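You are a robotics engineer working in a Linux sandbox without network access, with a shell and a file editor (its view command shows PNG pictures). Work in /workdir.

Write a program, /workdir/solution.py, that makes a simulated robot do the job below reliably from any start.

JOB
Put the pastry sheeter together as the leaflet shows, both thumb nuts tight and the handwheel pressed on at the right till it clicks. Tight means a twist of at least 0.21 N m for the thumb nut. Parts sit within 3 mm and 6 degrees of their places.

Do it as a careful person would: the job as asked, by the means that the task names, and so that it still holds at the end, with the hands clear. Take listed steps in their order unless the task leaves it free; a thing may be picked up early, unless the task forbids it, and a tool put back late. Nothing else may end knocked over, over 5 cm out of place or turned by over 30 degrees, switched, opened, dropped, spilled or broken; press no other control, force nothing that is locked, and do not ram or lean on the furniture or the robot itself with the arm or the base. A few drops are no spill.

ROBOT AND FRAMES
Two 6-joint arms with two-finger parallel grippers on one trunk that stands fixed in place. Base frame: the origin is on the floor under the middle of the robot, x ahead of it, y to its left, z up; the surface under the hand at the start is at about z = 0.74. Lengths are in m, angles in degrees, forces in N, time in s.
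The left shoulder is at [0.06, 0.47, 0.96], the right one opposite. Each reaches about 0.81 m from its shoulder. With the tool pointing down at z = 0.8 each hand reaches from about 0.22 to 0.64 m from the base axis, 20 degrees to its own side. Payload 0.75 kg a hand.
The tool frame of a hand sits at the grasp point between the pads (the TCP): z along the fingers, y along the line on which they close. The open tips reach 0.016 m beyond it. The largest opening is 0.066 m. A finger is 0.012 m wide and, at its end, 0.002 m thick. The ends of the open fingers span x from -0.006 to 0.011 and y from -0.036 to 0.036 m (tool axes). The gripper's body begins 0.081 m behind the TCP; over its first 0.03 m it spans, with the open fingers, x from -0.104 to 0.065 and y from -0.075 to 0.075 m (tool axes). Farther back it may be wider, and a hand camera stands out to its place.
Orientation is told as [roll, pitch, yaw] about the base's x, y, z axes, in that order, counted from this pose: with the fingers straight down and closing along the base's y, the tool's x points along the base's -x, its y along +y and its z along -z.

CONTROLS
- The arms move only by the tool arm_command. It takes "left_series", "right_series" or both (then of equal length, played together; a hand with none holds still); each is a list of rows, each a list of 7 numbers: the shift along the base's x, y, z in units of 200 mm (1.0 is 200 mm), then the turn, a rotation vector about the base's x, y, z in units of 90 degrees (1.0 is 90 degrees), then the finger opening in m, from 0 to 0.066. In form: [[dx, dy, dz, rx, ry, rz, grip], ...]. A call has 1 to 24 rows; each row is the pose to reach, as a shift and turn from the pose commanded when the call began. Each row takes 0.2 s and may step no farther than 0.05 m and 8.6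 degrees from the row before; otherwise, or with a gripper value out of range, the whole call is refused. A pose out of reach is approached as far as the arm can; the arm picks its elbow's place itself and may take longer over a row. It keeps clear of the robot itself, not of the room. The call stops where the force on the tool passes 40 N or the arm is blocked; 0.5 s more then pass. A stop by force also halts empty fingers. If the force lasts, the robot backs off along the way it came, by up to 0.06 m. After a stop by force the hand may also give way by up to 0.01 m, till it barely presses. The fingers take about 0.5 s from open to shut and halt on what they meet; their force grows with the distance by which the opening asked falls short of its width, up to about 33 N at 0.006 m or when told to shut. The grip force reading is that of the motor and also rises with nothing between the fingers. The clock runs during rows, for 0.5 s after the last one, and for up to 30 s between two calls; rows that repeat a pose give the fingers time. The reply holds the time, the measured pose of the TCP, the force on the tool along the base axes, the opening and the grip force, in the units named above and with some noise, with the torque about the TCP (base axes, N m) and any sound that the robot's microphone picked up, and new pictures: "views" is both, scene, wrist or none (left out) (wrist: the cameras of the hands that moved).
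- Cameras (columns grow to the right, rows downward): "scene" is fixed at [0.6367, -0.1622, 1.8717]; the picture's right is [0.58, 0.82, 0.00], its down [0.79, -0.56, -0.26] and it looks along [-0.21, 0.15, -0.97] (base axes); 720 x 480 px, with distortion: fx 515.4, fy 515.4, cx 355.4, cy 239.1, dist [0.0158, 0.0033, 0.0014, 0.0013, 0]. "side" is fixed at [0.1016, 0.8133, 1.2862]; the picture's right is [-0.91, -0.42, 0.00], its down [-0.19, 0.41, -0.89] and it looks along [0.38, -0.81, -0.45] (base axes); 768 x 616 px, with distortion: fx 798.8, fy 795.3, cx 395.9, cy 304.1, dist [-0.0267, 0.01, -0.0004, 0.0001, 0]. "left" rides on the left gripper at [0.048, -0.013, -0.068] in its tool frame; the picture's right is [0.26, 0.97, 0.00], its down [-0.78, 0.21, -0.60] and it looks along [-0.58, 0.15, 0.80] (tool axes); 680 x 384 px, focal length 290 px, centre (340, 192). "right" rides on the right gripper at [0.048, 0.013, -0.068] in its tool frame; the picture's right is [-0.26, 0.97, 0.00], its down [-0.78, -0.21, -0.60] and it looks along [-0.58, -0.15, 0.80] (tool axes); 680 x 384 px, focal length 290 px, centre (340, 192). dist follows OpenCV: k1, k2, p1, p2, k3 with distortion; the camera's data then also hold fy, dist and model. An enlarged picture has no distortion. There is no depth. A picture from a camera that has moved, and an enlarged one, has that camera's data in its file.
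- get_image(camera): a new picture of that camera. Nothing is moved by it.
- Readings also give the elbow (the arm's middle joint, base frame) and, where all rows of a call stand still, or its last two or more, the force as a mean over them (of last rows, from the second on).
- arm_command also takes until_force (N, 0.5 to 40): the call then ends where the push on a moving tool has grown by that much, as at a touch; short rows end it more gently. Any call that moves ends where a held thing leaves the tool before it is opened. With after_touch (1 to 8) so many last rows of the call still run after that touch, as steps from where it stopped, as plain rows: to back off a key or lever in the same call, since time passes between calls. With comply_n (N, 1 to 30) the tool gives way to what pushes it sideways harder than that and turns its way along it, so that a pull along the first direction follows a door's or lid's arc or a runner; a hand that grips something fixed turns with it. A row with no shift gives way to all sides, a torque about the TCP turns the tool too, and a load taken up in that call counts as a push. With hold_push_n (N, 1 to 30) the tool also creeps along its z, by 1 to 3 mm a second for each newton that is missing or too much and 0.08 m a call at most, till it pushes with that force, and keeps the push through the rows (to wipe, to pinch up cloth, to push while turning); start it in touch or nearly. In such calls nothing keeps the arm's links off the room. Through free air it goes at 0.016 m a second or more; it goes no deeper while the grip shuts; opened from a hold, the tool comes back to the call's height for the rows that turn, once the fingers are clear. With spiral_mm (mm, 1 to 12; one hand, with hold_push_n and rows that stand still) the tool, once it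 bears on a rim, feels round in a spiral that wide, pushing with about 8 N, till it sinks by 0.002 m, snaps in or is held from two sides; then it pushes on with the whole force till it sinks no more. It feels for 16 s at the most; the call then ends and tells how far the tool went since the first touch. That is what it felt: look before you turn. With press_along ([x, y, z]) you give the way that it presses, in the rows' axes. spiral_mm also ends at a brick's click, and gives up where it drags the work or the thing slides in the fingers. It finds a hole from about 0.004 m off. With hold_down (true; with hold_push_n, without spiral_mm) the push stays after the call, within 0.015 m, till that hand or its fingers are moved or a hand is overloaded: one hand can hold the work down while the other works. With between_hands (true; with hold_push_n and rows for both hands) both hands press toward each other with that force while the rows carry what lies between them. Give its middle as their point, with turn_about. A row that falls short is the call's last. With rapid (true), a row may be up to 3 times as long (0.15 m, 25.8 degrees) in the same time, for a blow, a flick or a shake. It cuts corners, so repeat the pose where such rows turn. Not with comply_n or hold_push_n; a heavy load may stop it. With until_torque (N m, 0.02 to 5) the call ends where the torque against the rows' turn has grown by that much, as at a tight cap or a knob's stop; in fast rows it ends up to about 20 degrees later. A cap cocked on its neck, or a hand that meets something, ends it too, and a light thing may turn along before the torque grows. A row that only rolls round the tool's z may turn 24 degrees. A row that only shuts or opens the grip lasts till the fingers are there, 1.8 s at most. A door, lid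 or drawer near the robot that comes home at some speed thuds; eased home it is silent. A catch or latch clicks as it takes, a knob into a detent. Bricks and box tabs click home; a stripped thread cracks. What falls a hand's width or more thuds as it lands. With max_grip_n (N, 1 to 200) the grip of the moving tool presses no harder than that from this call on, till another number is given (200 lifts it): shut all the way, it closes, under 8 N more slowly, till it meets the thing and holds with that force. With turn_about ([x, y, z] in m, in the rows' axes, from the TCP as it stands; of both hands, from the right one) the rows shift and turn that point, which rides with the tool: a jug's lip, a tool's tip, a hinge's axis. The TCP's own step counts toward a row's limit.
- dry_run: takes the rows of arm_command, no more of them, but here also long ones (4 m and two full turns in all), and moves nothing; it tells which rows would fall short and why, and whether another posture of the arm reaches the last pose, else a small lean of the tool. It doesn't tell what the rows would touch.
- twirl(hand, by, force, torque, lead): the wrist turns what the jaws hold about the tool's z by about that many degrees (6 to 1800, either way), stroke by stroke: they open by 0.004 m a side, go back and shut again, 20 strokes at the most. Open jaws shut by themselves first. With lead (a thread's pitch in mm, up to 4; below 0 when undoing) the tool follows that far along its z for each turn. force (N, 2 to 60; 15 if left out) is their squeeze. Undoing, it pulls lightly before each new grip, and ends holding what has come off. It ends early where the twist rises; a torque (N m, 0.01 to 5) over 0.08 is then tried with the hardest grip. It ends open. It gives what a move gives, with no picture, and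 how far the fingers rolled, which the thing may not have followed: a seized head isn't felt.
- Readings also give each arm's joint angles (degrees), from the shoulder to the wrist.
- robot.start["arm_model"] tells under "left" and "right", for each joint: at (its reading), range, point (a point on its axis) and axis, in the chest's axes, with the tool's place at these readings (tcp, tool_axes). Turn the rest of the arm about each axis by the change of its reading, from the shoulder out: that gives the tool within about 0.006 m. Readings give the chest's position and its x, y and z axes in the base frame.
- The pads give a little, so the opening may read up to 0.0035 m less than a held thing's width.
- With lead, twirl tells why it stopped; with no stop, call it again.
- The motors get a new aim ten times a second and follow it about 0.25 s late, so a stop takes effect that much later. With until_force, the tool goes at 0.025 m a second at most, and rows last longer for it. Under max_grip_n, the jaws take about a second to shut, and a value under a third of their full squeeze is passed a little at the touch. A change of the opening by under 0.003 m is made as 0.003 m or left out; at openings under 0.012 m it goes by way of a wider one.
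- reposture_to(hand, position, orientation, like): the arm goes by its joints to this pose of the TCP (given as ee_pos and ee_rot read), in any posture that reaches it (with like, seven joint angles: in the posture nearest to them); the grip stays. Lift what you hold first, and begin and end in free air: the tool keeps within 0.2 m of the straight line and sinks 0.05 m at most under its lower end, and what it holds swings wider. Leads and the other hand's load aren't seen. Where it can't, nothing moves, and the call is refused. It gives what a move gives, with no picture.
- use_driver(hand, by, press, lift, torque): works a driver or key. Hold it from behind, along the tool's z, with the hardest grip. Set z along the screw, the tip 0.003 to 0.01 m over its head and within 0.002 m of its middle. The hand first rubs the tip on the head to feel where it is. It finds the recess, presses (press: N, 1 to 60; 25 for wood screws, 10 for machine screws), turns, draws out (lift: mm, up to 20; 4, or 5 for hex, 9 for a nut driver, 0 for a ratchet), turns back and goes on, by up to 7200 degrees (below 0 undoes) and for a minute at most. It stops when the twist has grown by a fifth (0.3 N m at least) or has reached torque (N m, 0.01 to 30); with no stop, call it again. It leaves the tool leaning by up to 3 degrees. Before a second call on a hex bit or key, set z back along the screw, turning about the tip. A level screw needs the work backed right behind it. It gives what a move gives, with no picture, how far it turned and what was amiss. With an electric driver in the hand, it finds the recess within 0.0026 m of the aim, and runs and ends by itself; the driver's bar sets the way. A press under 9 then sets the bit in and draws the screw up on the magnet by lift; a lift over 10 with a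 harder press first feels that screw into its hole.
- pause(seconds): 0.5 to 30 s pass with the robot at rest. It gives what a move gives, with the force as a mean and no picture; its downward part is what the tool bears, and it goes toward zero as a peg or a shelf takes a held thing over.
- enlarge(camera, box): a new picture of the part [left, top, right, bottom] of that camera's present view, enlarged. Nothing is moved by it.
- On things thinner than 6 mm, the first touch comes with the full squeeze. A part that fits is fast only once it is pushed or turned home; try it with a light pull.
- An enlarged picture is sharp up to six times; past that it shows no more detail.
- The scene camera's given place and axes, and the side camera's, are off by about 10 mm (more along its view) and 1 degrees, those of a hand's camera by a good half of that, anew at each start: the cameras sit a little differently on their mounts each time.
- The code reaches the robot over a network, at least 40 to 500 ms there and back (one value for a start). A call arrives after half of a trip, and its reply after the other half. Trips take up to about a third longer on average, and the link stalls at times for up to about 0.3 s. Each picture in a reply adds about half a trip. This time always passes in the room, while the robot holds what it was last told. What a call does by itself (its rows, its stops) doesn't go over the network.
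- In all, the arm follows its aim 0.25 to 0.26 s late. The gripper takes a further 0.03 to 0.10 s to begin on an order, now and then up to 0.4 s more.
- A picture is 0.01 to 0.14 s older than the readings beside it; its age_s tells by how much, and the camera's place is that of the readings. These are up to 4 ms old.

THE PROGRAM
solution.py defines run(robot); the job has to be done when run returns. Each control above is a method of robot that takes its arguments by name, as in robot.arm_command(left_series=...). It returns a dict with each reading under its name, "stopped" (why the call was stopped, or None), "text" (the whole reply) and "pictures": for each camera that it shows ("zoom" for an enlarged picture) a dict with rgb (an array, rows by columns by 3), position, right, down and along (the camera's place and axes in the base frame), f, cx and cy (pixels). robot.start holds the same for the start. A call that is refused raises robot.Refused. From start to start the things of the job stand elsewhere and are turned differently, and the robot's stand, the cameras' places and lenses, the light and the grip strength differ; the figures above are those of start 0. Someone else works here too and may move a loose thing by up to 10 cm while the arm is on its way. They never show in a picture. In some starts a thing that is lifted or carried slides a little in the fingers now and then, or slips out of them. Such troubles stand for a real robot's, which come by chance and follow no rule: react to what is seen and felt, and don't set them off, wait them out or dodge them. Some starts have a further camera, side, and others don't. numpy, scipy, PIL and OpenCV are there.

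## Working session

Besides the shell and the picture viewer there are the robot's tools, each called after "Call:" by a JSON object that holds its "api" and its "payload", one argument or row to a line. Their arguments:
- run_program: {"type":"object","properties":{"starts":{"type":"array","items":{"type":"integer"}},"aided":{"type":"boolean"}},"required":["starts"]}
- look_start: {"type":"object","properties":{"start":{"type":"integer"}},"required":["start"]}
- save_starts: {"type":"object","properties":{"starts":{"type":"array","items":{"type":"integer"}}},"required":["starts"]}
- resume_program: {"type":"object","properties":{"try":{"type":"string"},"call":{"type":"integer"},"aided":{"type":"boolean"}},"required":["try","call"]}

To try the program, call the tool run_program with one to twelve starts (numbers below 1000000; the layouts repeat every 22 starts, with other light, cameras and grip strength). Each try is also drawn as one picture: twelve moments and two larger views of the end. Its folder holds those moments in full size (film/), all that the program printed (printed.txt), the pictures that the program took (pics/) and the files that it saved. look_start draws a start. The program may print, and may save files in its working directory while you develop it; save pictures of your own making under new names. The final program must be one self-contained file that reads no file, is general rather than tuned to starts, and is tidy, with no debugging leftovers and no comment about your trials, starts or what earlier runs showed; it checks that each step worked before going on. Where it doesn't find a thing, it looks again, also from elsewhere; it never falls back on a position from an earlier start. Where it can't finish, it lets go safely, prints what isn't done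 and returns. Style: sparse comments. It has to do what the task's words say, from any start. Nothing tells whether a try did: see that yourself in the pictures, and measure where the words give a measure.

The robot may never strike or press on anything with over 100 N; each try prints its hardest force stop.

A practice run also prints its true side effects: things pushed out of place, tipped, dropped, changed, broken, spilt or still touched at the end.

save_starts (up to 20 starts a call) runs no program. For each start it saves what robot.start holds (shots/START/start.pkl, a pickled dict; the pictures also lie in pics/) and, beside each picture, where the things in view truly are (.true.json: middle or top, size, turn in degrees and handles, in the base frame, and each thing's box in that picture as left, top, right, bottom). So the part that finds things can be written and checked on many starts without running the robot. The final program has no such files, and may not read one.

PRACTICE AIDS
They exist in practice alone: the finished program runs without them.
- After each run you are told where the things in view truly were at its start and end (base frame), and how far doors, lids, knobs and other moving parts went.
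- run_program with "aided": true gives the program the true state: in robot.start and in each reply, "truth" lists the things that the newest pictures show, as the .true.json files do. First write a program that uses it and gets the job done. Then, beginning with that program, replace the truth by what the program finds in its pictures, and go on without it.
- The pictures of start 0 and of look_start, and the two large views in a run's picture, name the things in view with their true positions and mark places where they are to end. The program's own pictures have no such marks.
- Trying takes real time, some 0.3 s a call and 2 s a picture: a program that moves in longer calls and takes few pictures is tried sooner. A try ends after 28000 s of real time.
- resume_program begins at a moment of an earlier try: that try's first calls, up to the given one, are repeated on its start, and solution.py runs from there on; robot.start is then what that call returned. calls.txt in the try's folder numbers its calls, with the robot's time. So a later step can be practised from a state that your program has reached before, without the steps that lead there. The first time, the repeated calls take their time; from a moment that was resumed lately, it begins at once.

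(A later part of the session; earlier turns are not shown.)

```bash
cd /workdir; ls; ls dev src; wc -l src/*
```

```text
__pycache__
dev
pics
runs
sheet.py
shots
solution.py
src
start0
v
dev:
c2.py
cal_frame.py
calp.py
core.py
dry.py
ed.py
ev_found.py
ex0.py
ex1.py
fi3.py
fing0.py
fing1.py
fing2.py
fr1.py
fr2.py
fr3.py
fr4.py
fr5.pkl
fr5.py
fr6.py
fr7.py
harness.py
kin1.py
kin2.pkl
kin2.py
lg.py
loc1.py
loc1_0.pkl
loc1_1.pkl
loc1_12.pkl
look7.py
lv.sh
mk.sh
mv.py
o1.txt
o2.txt
p_all.pkl
p_frame.pkl
pm.py
pnp0.pkl
pnp0.py
pnp1.pkl
reg_scene.py
scene_T.pkl
show.py
t_cl.py
t_col.py
t_id.py
t_id2.py
t_mat.py
t_plan.py
t_plan2.py
t_plan3.py
t_st.py
t_w.py
tray.py
truth.py
x_fi.py
x_fr.py
x_go.py
x_par.py
x_res.py
x_survey.py
x_t.py
z1.py
z2.py

src:
00_math.py
05_dbg.py
10_shape.py
20_vision.py
30_kin.py
35_hand.py
40_parts.py
50_terrain.py
60_arm.py
70_find.py
80_cell.py
85_plan.py
88_handling.py
90_job.py
    93 src/00_math.py
    22 src/05_dbg.py
   155 src/10_shape.py
   245 src/20_vision.py
   134 src/30_kin.py
    57 src/35_hand.py
   256 src/40_parts.py
    55 src/50_terrain.py
   316 src/60_arm.py
   231 src/70_find.py
   147 src/80_cell.py
   185 src/85_plan.py
   156 src/88_handling.py
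   207 src/90_job.py
  2259 total
```

```bash
cd /workdir; cat src/90_job.py
```

```text
# ---------------------------------------------------------------- the job

class Fitting:
    """A held part on its way into its seat; heights are distances still to go."""

    def __init__(self, arm, hold):
        self.arm, self.hold, self.seat = arm, hold, hold.seat

    def tool(self, height, lean=0.0):
        return pose(self.seat.lean * lean - self.seat.way * height) @ self.hold.T @ inv(self.arm.load.T)

    def height(self):
        ends = self.seat.kind.ends
        return ((apply(self.hold.T, ends) - apply(self.arm.tool @ self.arm.load.T, ends)) @ self.seat.way).max()

    def error(self): #DBG
        return offset(self.arm.tool @ self.arm.load.T, self.hold.T) / UNITS #DBG

    def poise(self, height, lean):
        """Stops short of a gate, with the arm's heading right; the other joints move on the way in."""
        for _ in range(3):
            path = self.arm.trace([self.tool(height, lean)])
            self.arm.follow(path, 0.011)
            log('  above', self.error()) #DBG
            if abs(self.arm.q[0] - path[-1][0]) < 0.07 * DEG:
                break


class Job(Handling):

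    def filled(self, seat):
        return any(p.seat is seat for p in self.parts)

    def align(self, arm, seat, thorough=False):
        """Measures the held part and the sheeter in one shot, or the sheeter from aside if it is hidden."""
        shot = arm.shoot(np.vstack([arm.load_box(), arm.load_box() + seat.way * 0.03]))
        self.feel_steady(arm, shot)
        if arm.sight(shot, [FRAME], self.bodies()) > 150 or not thorough:
            return
        here, terrain, vantages = arm.tool, self.terrain(), []
        for step in itertools.product((-0.06, 0, 0.06), (-0.08, 0, 0.08), [0.025]):
            T = moved(here, np.array(step))
            if arm.postures(T[None])[1][0] < 4 and terrain.clearance(arm.outline(moved(T, -0.02 * Z), arm.opening)) == 4:
                aside = Shot(T @ arm.model.mount, shot.views[:1], shot.riders)
                vantages.append((len(aside.visible(shot.views[0], FRAME, self.bodies())[0]), T))
        if vantages:
            arm.line(moved(here, 0.012 * Z), max(vantages, key=lambda v: v[0])[1], pace=0.02)
            arm.sight(arm.shoot(FRAME.shape.vertices), [FRAME], self.bodies())
            arm.line(moved(here, 0.012 * Z), pace=0.02)

    def enter(self, fitting, gate):
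        """Tries the part against the guides, lightly, until it slips in between them."""
        arm, seat = fitting.arm, fitting.seat
        inside = max(gate - 7 * MM, fitting.hold.release - 3 * MM)
        fresh = fitting.height() < gate + 0.05
        for attempt in range(10):
            fitting.poise(gate + 6 * MM + 5 * norm(seat.lean), -2)
            if not fresh:
                self.align(arm, seat)
                if norm(np.cross(offset(fitting.tool(0, -2), arm.tool)[:3], seat.way)) > 1.2 * MM:
                    fitting.poise(gate + 6 * MM + 5 * norm(seat.lean), -2)
            ramp = [fitting.tool(gate + 5 * MM, -2), fitting.tool(gate + 1.5 * MM, 1.2)] if seat.lean.any() else []
            arm.line(*ramp, fitting.tool(inside, 0.8), pace=0.004, free=False)
            log('  peck ', fitting.error()) #DBG
            if seat.kind.long:
                self.feel(arm, arm.shoot(arm.load_box()), True)
            if fitting.height() < gate - 2.5 * MM:
                return
            if norm(offset(fitting.tool(0), fitting.hold.tool)[3:]) > 8 * DEG:
                raise Trouble(f'the {seat.label} has turned in the fingers')
            arm.line(moved(arm.tool, -0.008 * seat.way), fitting.tool(gate + 0.012 + 5 * norm(seat.lean), -2))
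            fresh = attempt % 3 != 1
        raise Trouble(f'the {seat.label} does not enter')

    def insert(self, arm, hold):
        seat, fitting, terrain = hold.seat, Fitting(arm, hold), self.terrain()
        arm.go(arm.above(fitting.tool(seat.gates[0] + 0.014), terrain), terrain)
        self.align(arm, seat, True)
        for gate in seat.gates:
            self.enter(fitting, gate)
        if seat.label in STOP_AT: raise Halt() #DBG
        if seat.kind.name == 'thumb nut':
            return self.start_nut(fitting)
        for push in (0, 5, 12, 20):
            arm.line(fitting.tool(hold.release - push * MM), pace=0.008, free=False)
            log('  down ', push, fitting.error()) #DBG
            if fitting.height() < hold.release + 2 * MM:
                break
        if fitting.height() > hold.release + 6 * MM:
            raise Trouble(f'the {seat.label} sticks on the way in')
        part = self.let_go(arm, hold.opening)
        part.T = seat.kind.likeness(seat.T, part.T)[0]
        self.inspect(arm, part, seat)

    def start_nut(self, fitting):
        arm, seat = fitting.arm, fitting.seat
        arm.line(fitting.tool(-3 * MM), pace=0.004, free=False)
        log('  down ', fitting.error()) #DBG
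        height = fitting.height()
        nut = self.let_go(arm, fitting.hold.opening)
        nut.T = moved(seat.T, height * Z)

    def twists(self, arm, tools, axis):
        """The twist against the hand at each small step of a short stroke."""
        start = tools[max(len(tools) // 2 - 2, 0)]
        arm.line(*tools[:len(tools) // 2 - 1:-1], start, grip=0.04)
        arm.set_grip(0)
        found = []
        for angle in np.arange(3, 37, 3) * DEG:
            arm.line(moved(start, np.r_[0, 0, 0, -angle * Z], axis), free=False)
            found.append(arm.wrench(axis)[1][2])
        arm.set_grip(0.04)
        arm.line(*tools[min(len(tools) // 2 + 3, len(tools) - 1):])
        log('  twists', np.array(found), f'grip {arm.reply[arm.side + "_gripper_force"]}') #DBG
        return np.array(found)

    def screw(self, nut, seat):
        """Turns a nut down its stud until the pads slip on it with enough twist."""
        arm, tools = widest_stroke(self, nut, seat)
        axis, height = seat.T[:3, 3], nut.T[2, 3] - seat.T[2, 3]
        self.take_turn(arm)
        arm.go(backed_off(moved(tools[-1], height * Z)), self.terrain(), 0.04)
        self.measure(arm, arm.shoot(apply(nut.T, nut.shape.vertices)), nut, seat)
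        arm.reach(moved(tools[-1], height * Z), 2 * MM)
        free, gain = self.twists(arm, pose(height * Z) @ tools, axis), 1.25 * MM * (len(tools) - 1) / 48
        for k in range(int(0.0105 / gain)):
            height -= gain
            poses, path = pose(max(height, 0) * Z) @ tools, [arm.q]
            for T in poses[::-1]:
                path.insert(0, arm.model.joints(inv(arm.fix) @ T, path[0]))
            arm.stroke(path[:-1], 0.04)
            log(f'  stroke {k} h {height/MM:.1f} tw {arm.wrench(axis)[1][2]:.2f} op {arm.opening/MM:.1f}', offset(arm.tool, poses[-1]) / UNITS, arm.wrench(axis)[0]) #DBG
        arm.set_grip(0.04)
        self.twists(arm, poses, axis)
        self.twists(arm, poses, axis)
        arm.line(backed_off(arm.tool))
        nut.T = seat.T
        self.inspect(arm, nut, seat)

    def measure(self, arm, shot, part, seat):
        """Fits a part that was left at its seat. Returns the score and whether it sits right."""
        others, home = self.bodies(part), seat.kind.likeness(seat.T, part.T)[0]
        arm.sight(shot, [FRAME], self.bodies())
        best = None
        for scale in (1, 3):
            part.T = home
            prior = stiffness((1 + 2 * np.abs(seat.way)) * MM * scale, 2 * DEG * scale)
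            located = search(part, [shot], [part], others, prior, 0.7 * MM * scale ** 0.5, 600 * scale, 2, 4)
            if best is None or located.score > best.score + 0.05:
                best = located
            if best.score > 0.65:
                break
        part.T = best.T
        shift, angle = norm(part.centre - apply(home, part.shape.centre)), part.kind.slant(part.T, home)
        log(f' inspect {seat.label} {best.score:.2f} n {best.count}', offset(part.T, home) / UNITS, 'sd', np.sqrt(np.diag(np.linalg.inv(best.information))) / UNITS) #DBG
        keep('inspect', shot, [part], others) #DBG
        return best.score, best.score > 0.45 and shift < 2.2 * MM and angle < 3.5 * DEG

    def inspect(self, arm, part, seat):
        """Counts the part as fitted if it is seen to sit right, if need be from a second place."""
        outline = apply(seat.T, part.shape.vertices)
        score, right = self.measure(arm, arm.shoot(outline), part, seat)
        if not right:
            arm, shot = self.look_at(outline.mean(0), (0.17, 0.26), outline)
            if shot:
                score, right = self.measure(arm, shot, part, seat)
        if right:
            part.seat = seat
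            return
        if score < 0.45:
            self.parts.remove(part)
        raise Trouble(f'the {seat.label} does not sit right')

    def advance(self, seat):
        arm = next((a for a in self.arms if a.load), None)
        if arm is None:
            if self.missing(seat.kind):
                self.find(seat.kind)
            part = min(self.loose(seat.kind), key=lambda p: (norm(p.centre[:2] - seat.T[:2, 3]) > 0.04, -p.centre[1]))
            if seat.kind.name == 'thumb nut' and norm(part.T[:2, 3] - seat.T[:2, 3]) < 4 * MM:
                return self.screw(part, seat)
            move = self.approach(part, seat)
            self.pick(part, move)
            arm = move.arm
        move = plan(self, arm.load, seat, arm)
        (self.insert if move.end.seat else self.set_down)(arm, move.end)

    def assemble(self, which=range(16)):
        for seat in [self.seats[i] for i in which]:
            troubles, upset = [], False
            for _ in range(20):
                if self.filled(seat) or len(troubles) > 8:
                    break
                log('==', seat.label) #DBG
                try:
                    if upset:
                        upset = False
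                        self.recover()
                    upset = True
                    self.advance(seat)
                    upset = False
                except Trouble as trouble:
                    log('TROUBLE', trouble) #DBG
                    troubles.append(trouble)
                checkpoint(self) #DBG
            if not self.filled(seat):
                raise troubles[-1] if troubles else Trouble(f'the {seat.label} gets no nearer to its place')
```

```bash
cd /workdir; cat src/88_handling.py
```

```text
# ---------------------------------------------------------------- taking and leaving parts

class Handling(Workplace):

    def loose(self, kind):
        return [p for p in self.parts if p.kind is kind and not p.seat]

    def find(self, kind):
        """Looks for a loose part of this kind, first from the fixed camera and then from the hands."""
        self.hunt(self.overview(), 'scene', self.kinds.values())
        for x, y in itertools.product((-0.14, 0.07), (0.36, 0.12, -0.12, -0.36)):
            if not self.missing(kind):
                break
            arm, shot = self.look_at(np.array([x, y, 0]), (0.28, 0.4))
            if shot:
                self.hunt(shot, arm.side, self.kinds.values())
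        if not self.loose(kind):
            raise Trouble(f'no {kind.name} is in sight')

    def look_at(self, place, distances, *targets):
        """Brings a free hand's camera to bear on a place. Returns that arm and its shot."""
        for arm in sorted(self.arms, key=lambda a: norm(a.shoulder - place)):
            views = [] if arm.load else self.viewpoints(arm, place, distances, 0.05)
            if views:
                self.take_turn(arm)
                arm.travel(min(views, key=lambda v: v[1] + 3 * norm(unit(v[2][:3, 3] - place)[:2]))[0], self.terrain(), WIDE)
                return arm, arm.shoot(*targets)
        return None, None

    def recheck(self, arm, part):
        """Looks at a loose part from close by, and finds it again if it has moved a little."""
        kind, place = part.kind, part.centre
        shot = arm.shoot(around(place, min(kind.shape.radius, 0.06) + 0.006))
        others = self.bodies(part)
        located = search(part, [shot], [part], others, resting(part, 3 * MM, 3 * DEG, 2 * MM), 0.8 * MM, 800, 2, 4)
        merit, rank = appraise(shot, part, located, others, 0.75)
        log(f' recheck {part.name} {located.score:.2f} {merit:.2f} n {located.count}', tell(part.T), 'by', (part.centre - place) / MM) #DBG
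        if merit < 0.6 or kind.small and place[2] < 0.03:
            other = identify(shot, kind, place, 0.016 if kind.small else 0.04, others, 0.7)
            log(f'   identify {other[1]:.2f} rank {other[0]:.2f} vs {rank:.2f}', other[2] and tell(other[2].T)) #DBG
            if other[0] > 1.03 * rank:
                merit, part.T = other[1], other[2].T
        keep('recheck', shot, [part], others) #DBG
        if merit < 0.42:
            self.parts.remove(part)
            raise Trouble(f'the {kind.name} is no longer where it was')

    def approach(self, part, seat):
        """Brings a hand near the part, with a plan that suits the part's true pose."""
        move = plan(self, part, seat)
        for _ in range(4):
            self.take_turn(move.arm)
            part.failures.append((move.arm, move.start.T @ move.grasp.T))
            move.arm.go(backed_off(move.start.T @ move.grasp.T), self.terrain(), move.start.opening)
            part.failures.pop()
            self.recheck(move.arm, part)
            T, angle = part.kind.likeness(part.T, move.start.T)
            shift = norm(offset(T @ move.grasp.T, move.start.T @ move.grasp.T)[:3])
            if angle < 12 * DEG and shift < 8 * MM:
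                cramped, move.start.opening = room(self.terrain(part), T @ move.grasp.T, move.grasp.width)
                if cramped < 3 or shift < 2 * MM and np.isfinite(cramped):
                    move.start.T = T
                    return move
            move = plan(self, part, seat)
        raise Trouble(f'the {part.name} keeps eluding the hand')

    def pick(self, part, move):
        arm, T = move.arm, move.start.T @ move.grasp.T
        part.failures.append((arm, T))
        arm.line(moved(T, 0.7 * offset(backed_off(T), T)), moved(T, 1.0 * MM * Z), grip=move.start.opening)
        miss = arm.reach(T, 2.2 * MM, 4)
        log(f' at grasp', offset(arm.tool, T) / UNITS) #DBG
        if miss < 3.5 * MM:
            arm.set_grip(0)
        log(f' shut {arm.opening/MM:.1f} of {move.grasp.width/MM:.1f} force', arm.reply[arm.side + '_gripper_force'], offset(arm.tool, T) / UNITS) #DBG
        if miss >= 3.5 * MM or not arm.spans(move.grasp.width):
            arm.set_grip(max(move.start.opening, min(arm.opening + 6 * MM, WIDE)))
            arm.line(backed_off(T))
            raise Trouble(f'the fingers missed the {part.name}')
        self.parts.remove(part)
        load = inv(arm.tool) @ move.start.T
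        load[1, 3] -= (inv(arm.tool) @ T)[1, 3]
        arm.take(Part(part.kind, load), move.grasp.width)
        lifted = arm.above(moved(arm.tool, 0.04 * Z), self.terrain(), 1)
        arm.line(lifted, free=False)
        self.feel(arm, arm.shoot(arm.load_box()))

    def feel(self, arm, shot, settled=False):
        """Finds how the part sits between the fingers. Returns how far it has shifted."""
        if arm.opening < 0.8 * MM:
            raise Trouble(f'the {arm.load.name} has slipped out')
        tool = shot.T @ inv(arm.model.mount)
        part, bare = Part(arm.load.kind, tool @ arm.load.T), Shot(shot.T, shot.views, shot.riders[:1])
        start, best = part.T, None
        for scale in (0.4, 1, 4, 8)[not settled:]:
            part.T = start
            spread = stiffness(np.array([2.5, 0.7 / scale, 2.5]) * MM * min(scale, 4),
                               np.array([2, 5 * scale, 2]) * DEG, tool[:3, :3])
            prior = hinged(part.T, apply(tool, 0.01 * Z), spread)
            located = search(part, [bare], [part], self.bodies(), prior, 0.7 * MM * scale ** 0.5, int(600 * scale ** 0.8), 2, 4)
            if best is None or located.score > best.score + 0.05:
                best = located
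            if best.score > max(0.6, arm.load.score - 0.12):
                break
        part.T = best.T
        log(f' feel {best.score:.2f} n {best.count} scale {scale}', offset(inv(tool) @ best.T, arm.load.T) / UNITS, 'sd', np.sqrt(np.diag(np.linalg.inv(best.information))) / UNITS) #DBG
        keep('feel', bare, [part], self.bodies()) #DBG
        if best.score < 0.3:
            raise Trouble(f'the {part.name} cannot be made out in the hand')
        arm.load.T, arm.load.score = inv(tool) @ best.T, best.score
        shot.riders = arm.riders()
        return norm(apply(best.T @ inv(start) @ tool, -0.07 * Z) - apply(tool, -0.07 * Z))

    def feel_steady(self, arm, shot):
        if self.feel(arm, shot, True) > 7 * MM:
            raise Trouble(f'the {arm.load.name} has shifted in the fingers')

    def let_go(self, arm, opening):
        """Opens the fingers and draws the hand back. Returns the part."""
        part = Part(arm.load.kind, arm.tool @ arm.load.T)
        here = arm.tool
        arm.line(here, free=False)
        arm.set_grip(opening)
        arm.take(None, 0)
        self.parts.append(part)
        arm.line(backed_off(here), free=False)
        return part

    def set_down(self, arm, hold):
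        terrain = self.terrain()
        arm.go(arm.above(moved(hold.T @ inv(arm.load.T), 0.025 * Z), terrain), terrain)
        self.feel_steady(arm, arm.shoot(arm.load_box()))
        T = hold.T @ inv(arm.load.T)
        arm.reach(moved(T, 6 * MM * Z), 1.5 * MM, 2)
        arm.line(moved(T, -4 * MM * Z), pace=0.004, free=False)
        log(' set down', offset(arm.tool, T) / UNITS) #DBG
        part = self.let_go(arm, hold.opening)
        part.T = pose(part.T[:3, 3] * [1, 1, 0] + hold.T[2, 3] * Z, hold.T[:3, :3])

    def recover(self):
        """Draws the hands up into free air after trouble, and sees what they still hold."""
        for arm in self.arms:
            arm.adrift = True
            if arm.load and not arm.spans(arm.width):
                arm.set_grip(0)
                if arm.opening < 0.8 * MM:
                    arm.take(None, 0)
                arm.width = arm.opening + 0.8 * MM
            if not arm.parked:
                clear = arm.above(arm.tool, self.terrain(), 2)
                if clear[2, 3] > arm.tool[2, 3]:
                    arm.line(clear, free=False)
            if arm.load:
                self.feel(arm, arm.shoot(arm.load_box()), True)
```

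```bash
cd /workdir; cat src/00_math.py src/05_dbg.py src/60_arm.py
```

```text
"""Assembles the pastry sheeter.

Every part has a small CAD model whose edges are fitted to the pictures. The world
frame sits on the mat under the middle of the sheeter: x away from the robot, y to
the left, z up. Lengths are in metres, but shapes are drawn in millimetres.
"""
import functools
import itertools

import cv2
import numpy as np
from scipy.optimize import least_squares
from scipy.spatial import ConvexHull
from scipy.spatial.transform import Rotation

MM = 1e-3
DEG = np.pi / 180
X, Y, Z = np.eye(3)
norm = np.linalg.norm


def unit(v):
    v = np.asarray(v, float)
    return v / np.maximum(norm(v, axis=-1, keepdims=True), 1e-12)


def turn(vector):
    return cv2.Rodrigues(np.asarray(vector, float))[0]


def turn_vector(R):
    return Rotation.from_matrix(R).as_rotvec()


def pose(p=(0, 0, 0), R=None):
    T = np.eye(4)
    T[:3, 3] = p
    if R is not None:
        T[:3, :3] = R
    return T


def inv(T):
    return pose(-T[:3, :3].T @ T[:3, 3], T[:3, :3].T)


def apply(T, points):
    return np.asarray(points) @ T[:3, :3].T + T[:3, 3]


def moved(T, step, about=None):
    """T shifted by step[:3] and turned by step[3:], both in the outer frame's axes."""
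    about = T[:3, 3] if about is None else about
    R = turn(step[3:]) if len(step) > 3 else np.eye(3)
    return pose(about + R @ (T[:3, 3] - about) + step[:3], R @ T[:3, :3])


def offset(T, origin):
    """The step that takes origin to T."""
    return np.r_[T[:3, 3] - origin[:3, 3], turn_vector(T[:3, :3] @ origin[:3, :3].T)]


def across(axis):
    a = unit(np.cross(axis, X if abs(axis[0]) < 0.7 else Y))
    return a, np.cross(axis, a)


def swing(a, b):
    """The shortest turn that takes direction a to direction b."""
    axis = np.cross(a, b)
    angle = np.arctan2(norm(axis), a @ b)
    return turn((unit(axis) if norm(axis) > 1e-9 else across(unit(a))[0]) * angle)


def stiffness(shift, angle, axes=None):
    """Information matrix of a pose known to these spreads along the given axes."""
    spread = np.r_[np.broadcast_to(shift, 3), np.broadcast_to(angle, 3)]
    B = np.kron(np.eye(2), np.eye(3) if axes is None else axes)
    return B @ np.diag(spread ** -2.0) @ B.T


def lever(T, point):
    """Maps a step of the pose T to the same step taken about point."""
    A = np.eye(6)
    A[:3, 3:] = np.cross(np.eye(3), point - T[:3, 3]).T
    return A


def hinged(T, point, information):
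    """The information about the pose T, given that about its steps taken about point."""
    return lever(T, point).T @ information @ lever(T, point)


import pickle, time, os #DBG
np.set_printoptions(suppress=True, precision=2, linewidth=170) #DBG
UNITS = np.repeat([MM, DEG], 3) #DBG
DEV = {'on': False, 'n': 0, 't0': time.time(), 'robot': None} #DBG
def log(*a): #DBG
    if DEV['on']: #DBG
        with open('log.txt', 'a') as f: print(f"[{time.time()-DEV['t0']:4.0f} c{getattr(DEV['robot'],'calls',0)} k{DEV['n']}]", *a, file=f) #DBG
    elif DEV.get('echo'): print(*a) #DBG
def keep(tag, shot, bodies, others=()): #DBG
    if not DEV['on']: return #DBG
    os.makedirs('keep', exist_ok=True); DEV['n'] += 1 #DBG
    def pack(b): return (b.kind.name if hasattr(b, 'kind') else b.name, b.T.copy(), b.margin, b.shape.corners if b.name in ('fingers', 'load') else None) #DBG
    views = [(cv2.imencode('.jpg', v.rgb[..., ::-1], [1, 97, cv2.IMWRITE_JPEG_SAMPLING_FACTOR, cv2.IMWRITE_JPEG_SAMPLING_FACTOR_444])[1], v.f, v.c) for v in shot.views] #DBG
    pickle.dump(dict(tag=tag, T=shot.T.copy(), views=views, riders=[pack(b) for b in shot.riders], bodies=[pack(b) for b in bodies], others=[pack(b) for b in others]), open(f"keep/{DEV['n']:03d}.pkl", 'wb')) #DBG
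def tell(T): return f"p={(T[:3,3]/MM).round(1)} r={(turn_vector(T[:3,:3])/DEG).round(1)}" #DBG
def checkpoint(job): #DBG
    if DEV['on']: save_state(job) #DBG
def moves(arm, before, path, aims, ways, free): #DBG
    if not DEV['on']: return #DBG
    with open('moves.pkl', 'ab') as f: pickle.dump(dict(call=DEV['robot'].calls, side=arm.side, before=before, path=path, aims=aims, ways=ways, free=free, q=arm.q, sag=arm.sag.copy(), band=arm.band.copy(), load=arm.load and arm.load.name, force=arm.reply[arm.side + '_contact_force'], miss=offset(arm.model.tool(arm.q), arm.model.tool(path[-1]))), f) #DBG
STOP_AT = () #DBG
class Halt(Exception): pass #DBG
# ---------------------------------------------------------------- one arm

class Trouble(Exception):
    """A step did not go as planned."""


class Arm:
    """Moves the tool to world poses, making up for the sag and dead band of each joint."""

    BAND = np.array([0.19, 0.5, 0.41, 0.15, 0.22, 0.2]) * DEG
    JITTER = np.array([0.1, 0.15, 0.22, 0.15, 0.19, 0.19]) * DEG
    DROOP = np.array([0, 0.185, 0.102, 0.75, 0.4, 0]) * DEG
    YIELD = np.array([1.4, 0.6, 0.8, 4.0, 2.5, 4.0]) * DEG
    PARKED = np.array([-30, -40, 130, 0, 65, 0]) * DEG

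    def __init__(self, robot, side, base):
        start = robot.start
        self.robot, self.side, self.chain = robot, side, Chain(start, side)
        self.nominal = inv(read_pose(start, side)) @ camera_pose(start['pictures'][side])
        self.model = Calibration(self.chain, base, self.nominal)
        self._read(start)
        self.aim, self.grip = self.q.copy(), WIDE
        self.sag, self.band = np.zeros((2, 6))
        self.unsure = np.array([np.eye(2) * (0.5 * j) ** 2 for j in self.JITTER])
        self.fix, self.load, self.width, self.adrift = np.eye(4), None, 0, True

    def _read(self, reply):
        q = np.array(reply[self.side + '_joint angles'])[JOINTS] * DEG
        finer = self.chain.solve(read_pose(reply, self.side), q)
        self.q = q if finer is None or np.abs(finer - q).max() > 2 * DEG else finer
        self.opening, self.reply = reply[self.side + '_opening'], reply

    @property
    def tool(self):
        return self.fix @ self.model.tool(self.q)

    @property
    def parked(self):
        return np.abs(self.q - self.PARKED).max() < 8 * DEG

    @property
    def shoulder(self):
        return apply(self.model.base, self.chain.points[1])

    def postures(self, poses):
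        """Readings for many tool poses, and the cost of working in each; inf where it can't."""
        q, bend = self.chain.postures(inv(self.fix @ self.model.base) @ poses)
        q = q - self.model.bias
        strain = np.array([(55 - bend / DEG) / 20, (30 - q[:, 4] / DEG) / 12, (np.abs(q[:, 3]) / DEG - 70) / 30,
                           (20 - self.chain.slack(q) / DEG) / 10, (bend / DEG - 115) / 10])
        able = (bend > 15 * DEG) & (q[:, 4] > 10 * DEG) & (np.abs(q[:, 3]) < 125 * DEG) \
            & (self.chain.slack(q) > 4 * DEG)
        near = able & (apply(inv(self.model.base), poses[:, :3, 3])[:, 0] < 0.34)
        if near.any():
            able[near] = ~self.barred(q[near])
        return q, np.where(able, (np.maximum(strain, 0) ** 2).sum(0), np.inf)

    def barred(self, qs):
        """Which postures the robot refuses for bringing the hand too close to its trunk."""
        points = self.chain.carry(qs, OPEN_HAND)
        return ((points[..., 0] < 0.182) & (points[..., 2] < 0.834)).any(1)

    def forearm(self, T):
        """Points under the forearm when the tool is at T."""
        wrist, shoulder = apply(T, -0.2 * Z), self.shoulder
        beside = 0.03 * unit(np.cross(Z, shoulder - wrist))
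        line = wrist + np.outer(np.arange(0, 0.3, 0.012), unit(shoulder - wrist)) - 0.035 * Z
        return np.vstack([line - beside, line, line + beside])

    def outline(self, T, opening):
        """Points all over the hand, its load and the forearm."""
        points = [apply(T, hand_points(opening)), self.forearm(T)]
        if self.load:
            points.append(apply(T @ self.load.T, self.load.kind.skin))
        return np.vstack(points)

    def send(self, aims, grips, **options):
        """Plays commanded joint angles and openings, a row each."""
        aims, grips = list(aims), list(grips)
        while aims:
            origin, steps = self.chain.forward(self.aim)[0], [np.zeros(6)]
            while len(steps) <= min(len(aims), 24) and norm(steps[-1][3:]) < 150 * DEG:
                k = len(steps) - 1
                step = offset(self.chain.forward(aims[k])[0], origin)
                if norm((step - steps[k])[3:]) < 8.5 * DEG and norm((step - steps[k])[:3]) < 0.049:
                    steps.append(step)
                else:
                    aims.insert(k, (aims[k] + (aims[k - 1] if k else self.aim)) / 2)
                    grips.insert(k, grips[k])
            rows = [[*map(float, s[:3] / 0.2), *map(float, s[3:] / (90 * DEG)), float(np.clip(g, 0, WIDE))]
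                    for s, g in zip(steps[1:], grips)]
            self._read(self.robot.arm_command(**{self.side + '_series': rows}, **options))
            self.aim, self.grip = aims[len(rows) - 1], grips[len(rows) - 1]
            aims, grips = aims[len(rows):], grips[len(rows):]
            if self.reply['stopped']:
                self.aim = self.q.copy()
                raise Trouble(f'the {self.side} arm was stopped: {self.reply["stopped"]}')

    def synchronise(self):
        """Makes the robot's commanded pose known again; rows are steps from it."""
        aim = self.q - self.play(self.q)[0] + self.sag
        T = self.chain.forward(aim)[0]
        angles = Rotation.from_matrix(T[:3, :3] @ DOWN).as_euler('xyz', degrees=True)
        try:
            self._read(self.robot.reposture_to(hand=self.side, position=T[:3, 3].tolist(),
                                               orientation=angles.tolist(), like=np.insert(aim / DEG, 2, 0).tolist()))
        except self.robot.Refused:
            return
        self.aim, self.sag, self.adrift = aim, np.zeros(6), False

    def play(self, q):
        """How far the joints hang from their commands in this posture, and their dead bands."""
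        T, points, axes = self.chain.forward(q)

        def torque(place, weight, joints):
            return (axes * np.cross(place - points, -weight * Z)).sum(1) * (np.arange(6) < joints)

        own = (torque(0.35 * points[1] + 0.65 * points[2], 7.7, 2) + torque((points[2] + points[4]) / 2, 7.3, 3)
               + torque(apply(T, -0.135 * Z), 8.8, 5))
        load = torque(apply(T @ self.load.T, self.load.shape.centre), self.load.kind.weight, 6) if self.load else 0
        drag = 0.08 * DEG * np.abs(own + load) * (np.arange(6) == 1)
        return self.sag + self.DROOP * own + self.YIELD * load, self.band + self.BAND + drag

    def leads(self, path, pace):
        """The commands that pull the joints along a path of readings, and the way each last moved."""
        aims, ways = [self.aim], None
        for a, b in zip(path, path[1:]):
            way = np.sign(b - a) * (np.abs(b - a) > 0.35 * self.JITTER)
            if ways is None or (way != ways).any():
                sag, band = self.play(a)
                aims += self._divide(aims[-1], a - sag + 0.8 * way * band, 0.04)
            sag, band = self.play(b)
            aims += self._divide(aims[-1], b - sag + way * band, pace)
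            ways = way
        return aims[1:], ways

    def _divide(self, a, b, pace):
        poses = [self.chain.forward(q)[0] for q in np.linspace(a, b, 5)]
        steps = np.array([offset(B, A) for A, B in zip(poses, poses[1:])])
        rows = 4 * max(norm(steps[:, :3], axis=1).max() / pace, norm(steps[:, 3:], axis=1).max() / (7.8 * DEG))
        return list(np.linspace(a, b, int(rows) + 2)[1:])

    def follow(self, path, pace, grip=None, free=True):
        """Goes through the readings in path; a free move, with no contact, teaches the friction model."""
        before, last = self.q, path[-2] if len(path) > 1 else self.q
        aims, ways = self.leads([self.q, *path], pace)
        aims += aims[-1:] * 2 * (pace > 0.015)
        self.send(aims, [self.grip if grip is None else grip] * len(aims))
        moves(self, before, path, aims, ways, free) #DBG
        if free:
            self._learn(ways * ((path[-1] - last) * ways > 2 * self.JITTER), np.abs(self.q - before).max())

    def stroke(self, path, opening):
        """Opens, goes back along a close-set path of readings, grips and follows it."""
        aims, grips = [], []
        for leg, grip in ((path[::-1], opening), (path, 0)):
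            rows = [aims[-1] if aims else self.aim]
            for a, b in zip(leg, leg[1:]):
                sag, band = self.play(b)
                rows.append(b - sag + np.sign(b - a) * band)
            aims += rows + rows[-1:] * (grip > 0)
            grips += [grip] * (len(aims) - len(grips))
        self.send(aims, grips)

    def wrench(self, point):
        """The force on the tool and its torque about a world point; both include the joints' friction."""
        R = self.model.base[:3, :3]
        force = R @ self.reply[self.side + '_contact_force']
        return force, R @ self.reply[self.side + '_moment'] + np.cross(self.tool[:3, 3] - point, force)

    def _learn(self, ways, travel):
        self.unsure += (min(travel / (60 * DEG), 1) * 0.25 + 0.05) ** 2 * self.JITTER[:, None, None] ** 2 * np.eye(2)
        sag, band = self.play(self.q)
        surprises = self.q - self.aim - sag + ways * band
        if (np.abs(surprises) > 5 * self.JITTER + band * (ways == 0)).any():
            log('  adrift', surprises / DEG) #DBG
            self.adrift = True
        if np.abs(surprises).max() > 4 * DEG:
            self.synchronise()
            raise Trouble(f'the {self.side} arm fell short')
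        surprises = np.clip(surprises, -3 * self.JITTER, 3 * self.JITTER)
        for i in np.flatnonzero(ways):
            h = np.array([1, -ways[i]])
            gain = self.unsure[i] @ h / (h @ self.unsure[i] @ h + self.JITTER[i] ** 2)
            self.sag[i] += gain[0] * surprises[i]
            self.band[i] = np.clip(self.band[i] + gain[1] * surprises[i], -0.5 * self.BAND[i], self.BAND[i])
            self.unsure[i] -= np.outer(gain, h @ self.unsure[i])

    def trace(self, poses):
        """Readings along straight lines from the tool through the poses."""
        path, last = [self.q], self.tool
        for T in poses:
            step = offset(T, last)
            count = int(max(norm(step[:3]) / 0.02, norm(step[3:]) / (7 * DEG))) + 1
            for share in np.arange(1, count + 1) / count:
                q = self.model.joints(inv(self.fix) @ moved(last, step * share), path[-1])
                if q is None or self.chain.slack(q) < 2 * DEG or np.abs(q - path[-1]).max() > 40 * DEG:
                    raise Trouble(f'the {self.side} arm cannot go straight there')
                path.append(q)
            last = T
        return path[1:]

    def line(self, *poses, pace=0.011, grip=None, free=True):
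        self.follow(self.trace(poses), pace, grip, free)

    def reach(self, T, tolerance, tries=3, grip=None):
        """Goes straight to T through free air and corrects until it is within tolerance."""
        for _ in range(tries):
            error = offset(T, self.tool)
            if norm(error[:3]) + 0.03 * norm(error[3:]) < tolerance and grip in (None, self.grip):
                break
            self.line(T, grip=grip)
        return norm(offset(T, self.tool)[:3])

    def travel(self, goal, terrain, grip=None):
        """Swings to the readings goal, rising at the shoulder as far as the obstacles ask."""
        self.fix = np.eye(4)
        opening = max(self.opening, grip or 0)
        up = -np.eye(6)[1] * DEG
        count = int(np.abs(goal - self.q).max() / (2.5 * DEG)) + 3
        shares, lifts = np.linspace(0, 1, count), np.zeros(count)
        for k, share in enumerate(shares):
            q = self.q + share * (goal - self.q)
            spare = min(0.012, 0.02 * np.abs(goal - self.q).max() * min(share, 1 - share) / (6 * DEG) - 0.008)
            while (terrain.headroom(self.outline(self.model.tool(q), opening))[-1] < spare
                   or share > 0 and self.barred(q[None])[0]):
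                q, lifts[k] = q + 1.5 * up, lifts[k] + 1.5
                if lifts[k] > 60:
                    raise Trouble(f'no free way for the {self.side} arm')
        lifts = np.maximum(lifts, np.maximum(np.r_[lifts[1:], 0], np.r_[0, lifts[:-1]]))
        ramps = np.array([(a, b) for a in range(0, 64, 1) for b in range(0, 64, 1)])
        fits = (ramps[:, :1] + np.outer(ramps[:, 1] - ramps[:, 0], shares) >= lifts).all(1)
        first, last = min(ramps[fits], key=lambda r: r @ r)
        path = [self.q + first * up] * (2 if first else 0) + [goal + last * up] * (2 if last else 0)
        self.follow(path + [goal], 0.04, grip)
        if self.adrift:
            self.synchronise()

    def go(self, T, terrain, grip=None):
        self.fix = np.eye(4)
        q, cost = self.postures(T[None])
        if np.isinf(cost[0]):
            raise Trouble(f'out of reach for the {self.side} arm')
        self.travel(self.model.joints(T, q[0]) if cost[0] < 1 else q[0], terrain, grip)

    def above(self, T, terrain, margin=-1):
        """The tool's pose T, raised until the hand and its load are clear by that margin."""
        return moved(T, Z * max(0.002 - terrain.headroom(self.outline(T, self.opening))[margin], 0))

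    def spans(self, width):
        return max(width - 4.5 * MM, 0.8 * MM) < self.opening < width + 2.5 * MM

        self.send([self.aim] * 2, [opening] * 2)

    def take(self, load, width):
        """Notes what the fingers hold: a part with its pose in the tool's frame, or None."""
        self.load, self.width = load, width
        self.unsure[:, 0, 0] += (0.4 * self.JITTER) ** 2

    def load_box(self):
        """World points of the held part, as far as it is near the fingers."""
        points = apply(self.load.T, self.load.kind.skin)
        return apply(self.tool, points[norm(points - TIP, axis=1) < 0.06])

    def riders(self):
        back = inv(self.model.mount)
        bodies = [Body(finger_shape(self.opening), back, 'fingers', 1.5 * MM)]
        return bodies + ([Body(self.load.shape, back @ self.load.T, 'load', 1.5 * MM)] if self.load else [])

    def shoot(self, *targets):
        """A picture from the hand, and a closer one of each group of world points."""
        picture = self.robot.get_image(camera=self.side)['pictures'][self.side]
        q = self.chain.solve(camera_pose(picture) @ inv(self.nominal), self.q)
        self.q = self.q if q is None else q
        shot = Shot(self.tool @ self.model.mount, [View(picture)], self.riders())
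        for points in targets:
            shot.views += close_up(self.robot, self.side, shot, points)
        return shot

    def sight(self, shot, landmarks, others, fresh=False):
        """Finds the camera among the landmarks and corrects the arm's model; returns the points seen."""
        shot.T = self.tool @ self.model.mount
        doubt = self.model.doubt(self.q)
        slopes = lever(shot.T, np.zeros(3))[:3]
        wrong = np.sqrt(np.linalg.eigvalsh(slopes @ doubt @ slopes.T)[-1])
        prior = np.linalg.inv(doubt * 1.5 + np.diag(np.repeat([1.0 * MM, 0.3 * DEG], 3) ** 2))
        if wrong > 2 * MM or fresh:
            located = search(shot, [shot], landmarks, others, prior, np.clip(wrong / 6, 1.5 * MM, 4 * MM))
        else:
            located = fit(shot, [shot], landmarks, others, 2.5 * MM, prior)
        log(f'  sight {self.side} wrong {wrong/MM:.1f} score {located.score:.2f} n {located.count}', #DBG
            offset(shot.T, self.model.camera(self.q)) / UNITS) #DBG
        keep('sight', shot, landmarks, others) #DBG
        if located.score < 0.4 or located.count < 40:
            shot.T = self.tool @ self.model.mount
            return 0
        if not self.load:
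            self.model.learn(self.q, located)
        self.fix = shot.T @ inv(self.model.camera(self.q))
        return located.count


def close_up(robot, camera, shot, points):
    """An enlarged view that shows the world points, unless it would show hardly more detail."""
    wide = shot.views[0]
    uv = np.clip(wide.project(apply(inv(shot.T), points)), 0, wide.size)
    share = max(((np.ptp(uv, axis=0) + 24) / wide.size).max(), 0.2)
    if share > 0.7:
        return []
    half = share * wide.size / 2
    centre = np.clip((uv.min(0) + uv.max(0)) / 2, half, wide.size - half)
    box = [int(round(v)) for v in (*(centre - half), *(centre + half))]
    return [View(robot.enlarge(camera=camera, box=box)['pictures']['zoom'])]
```

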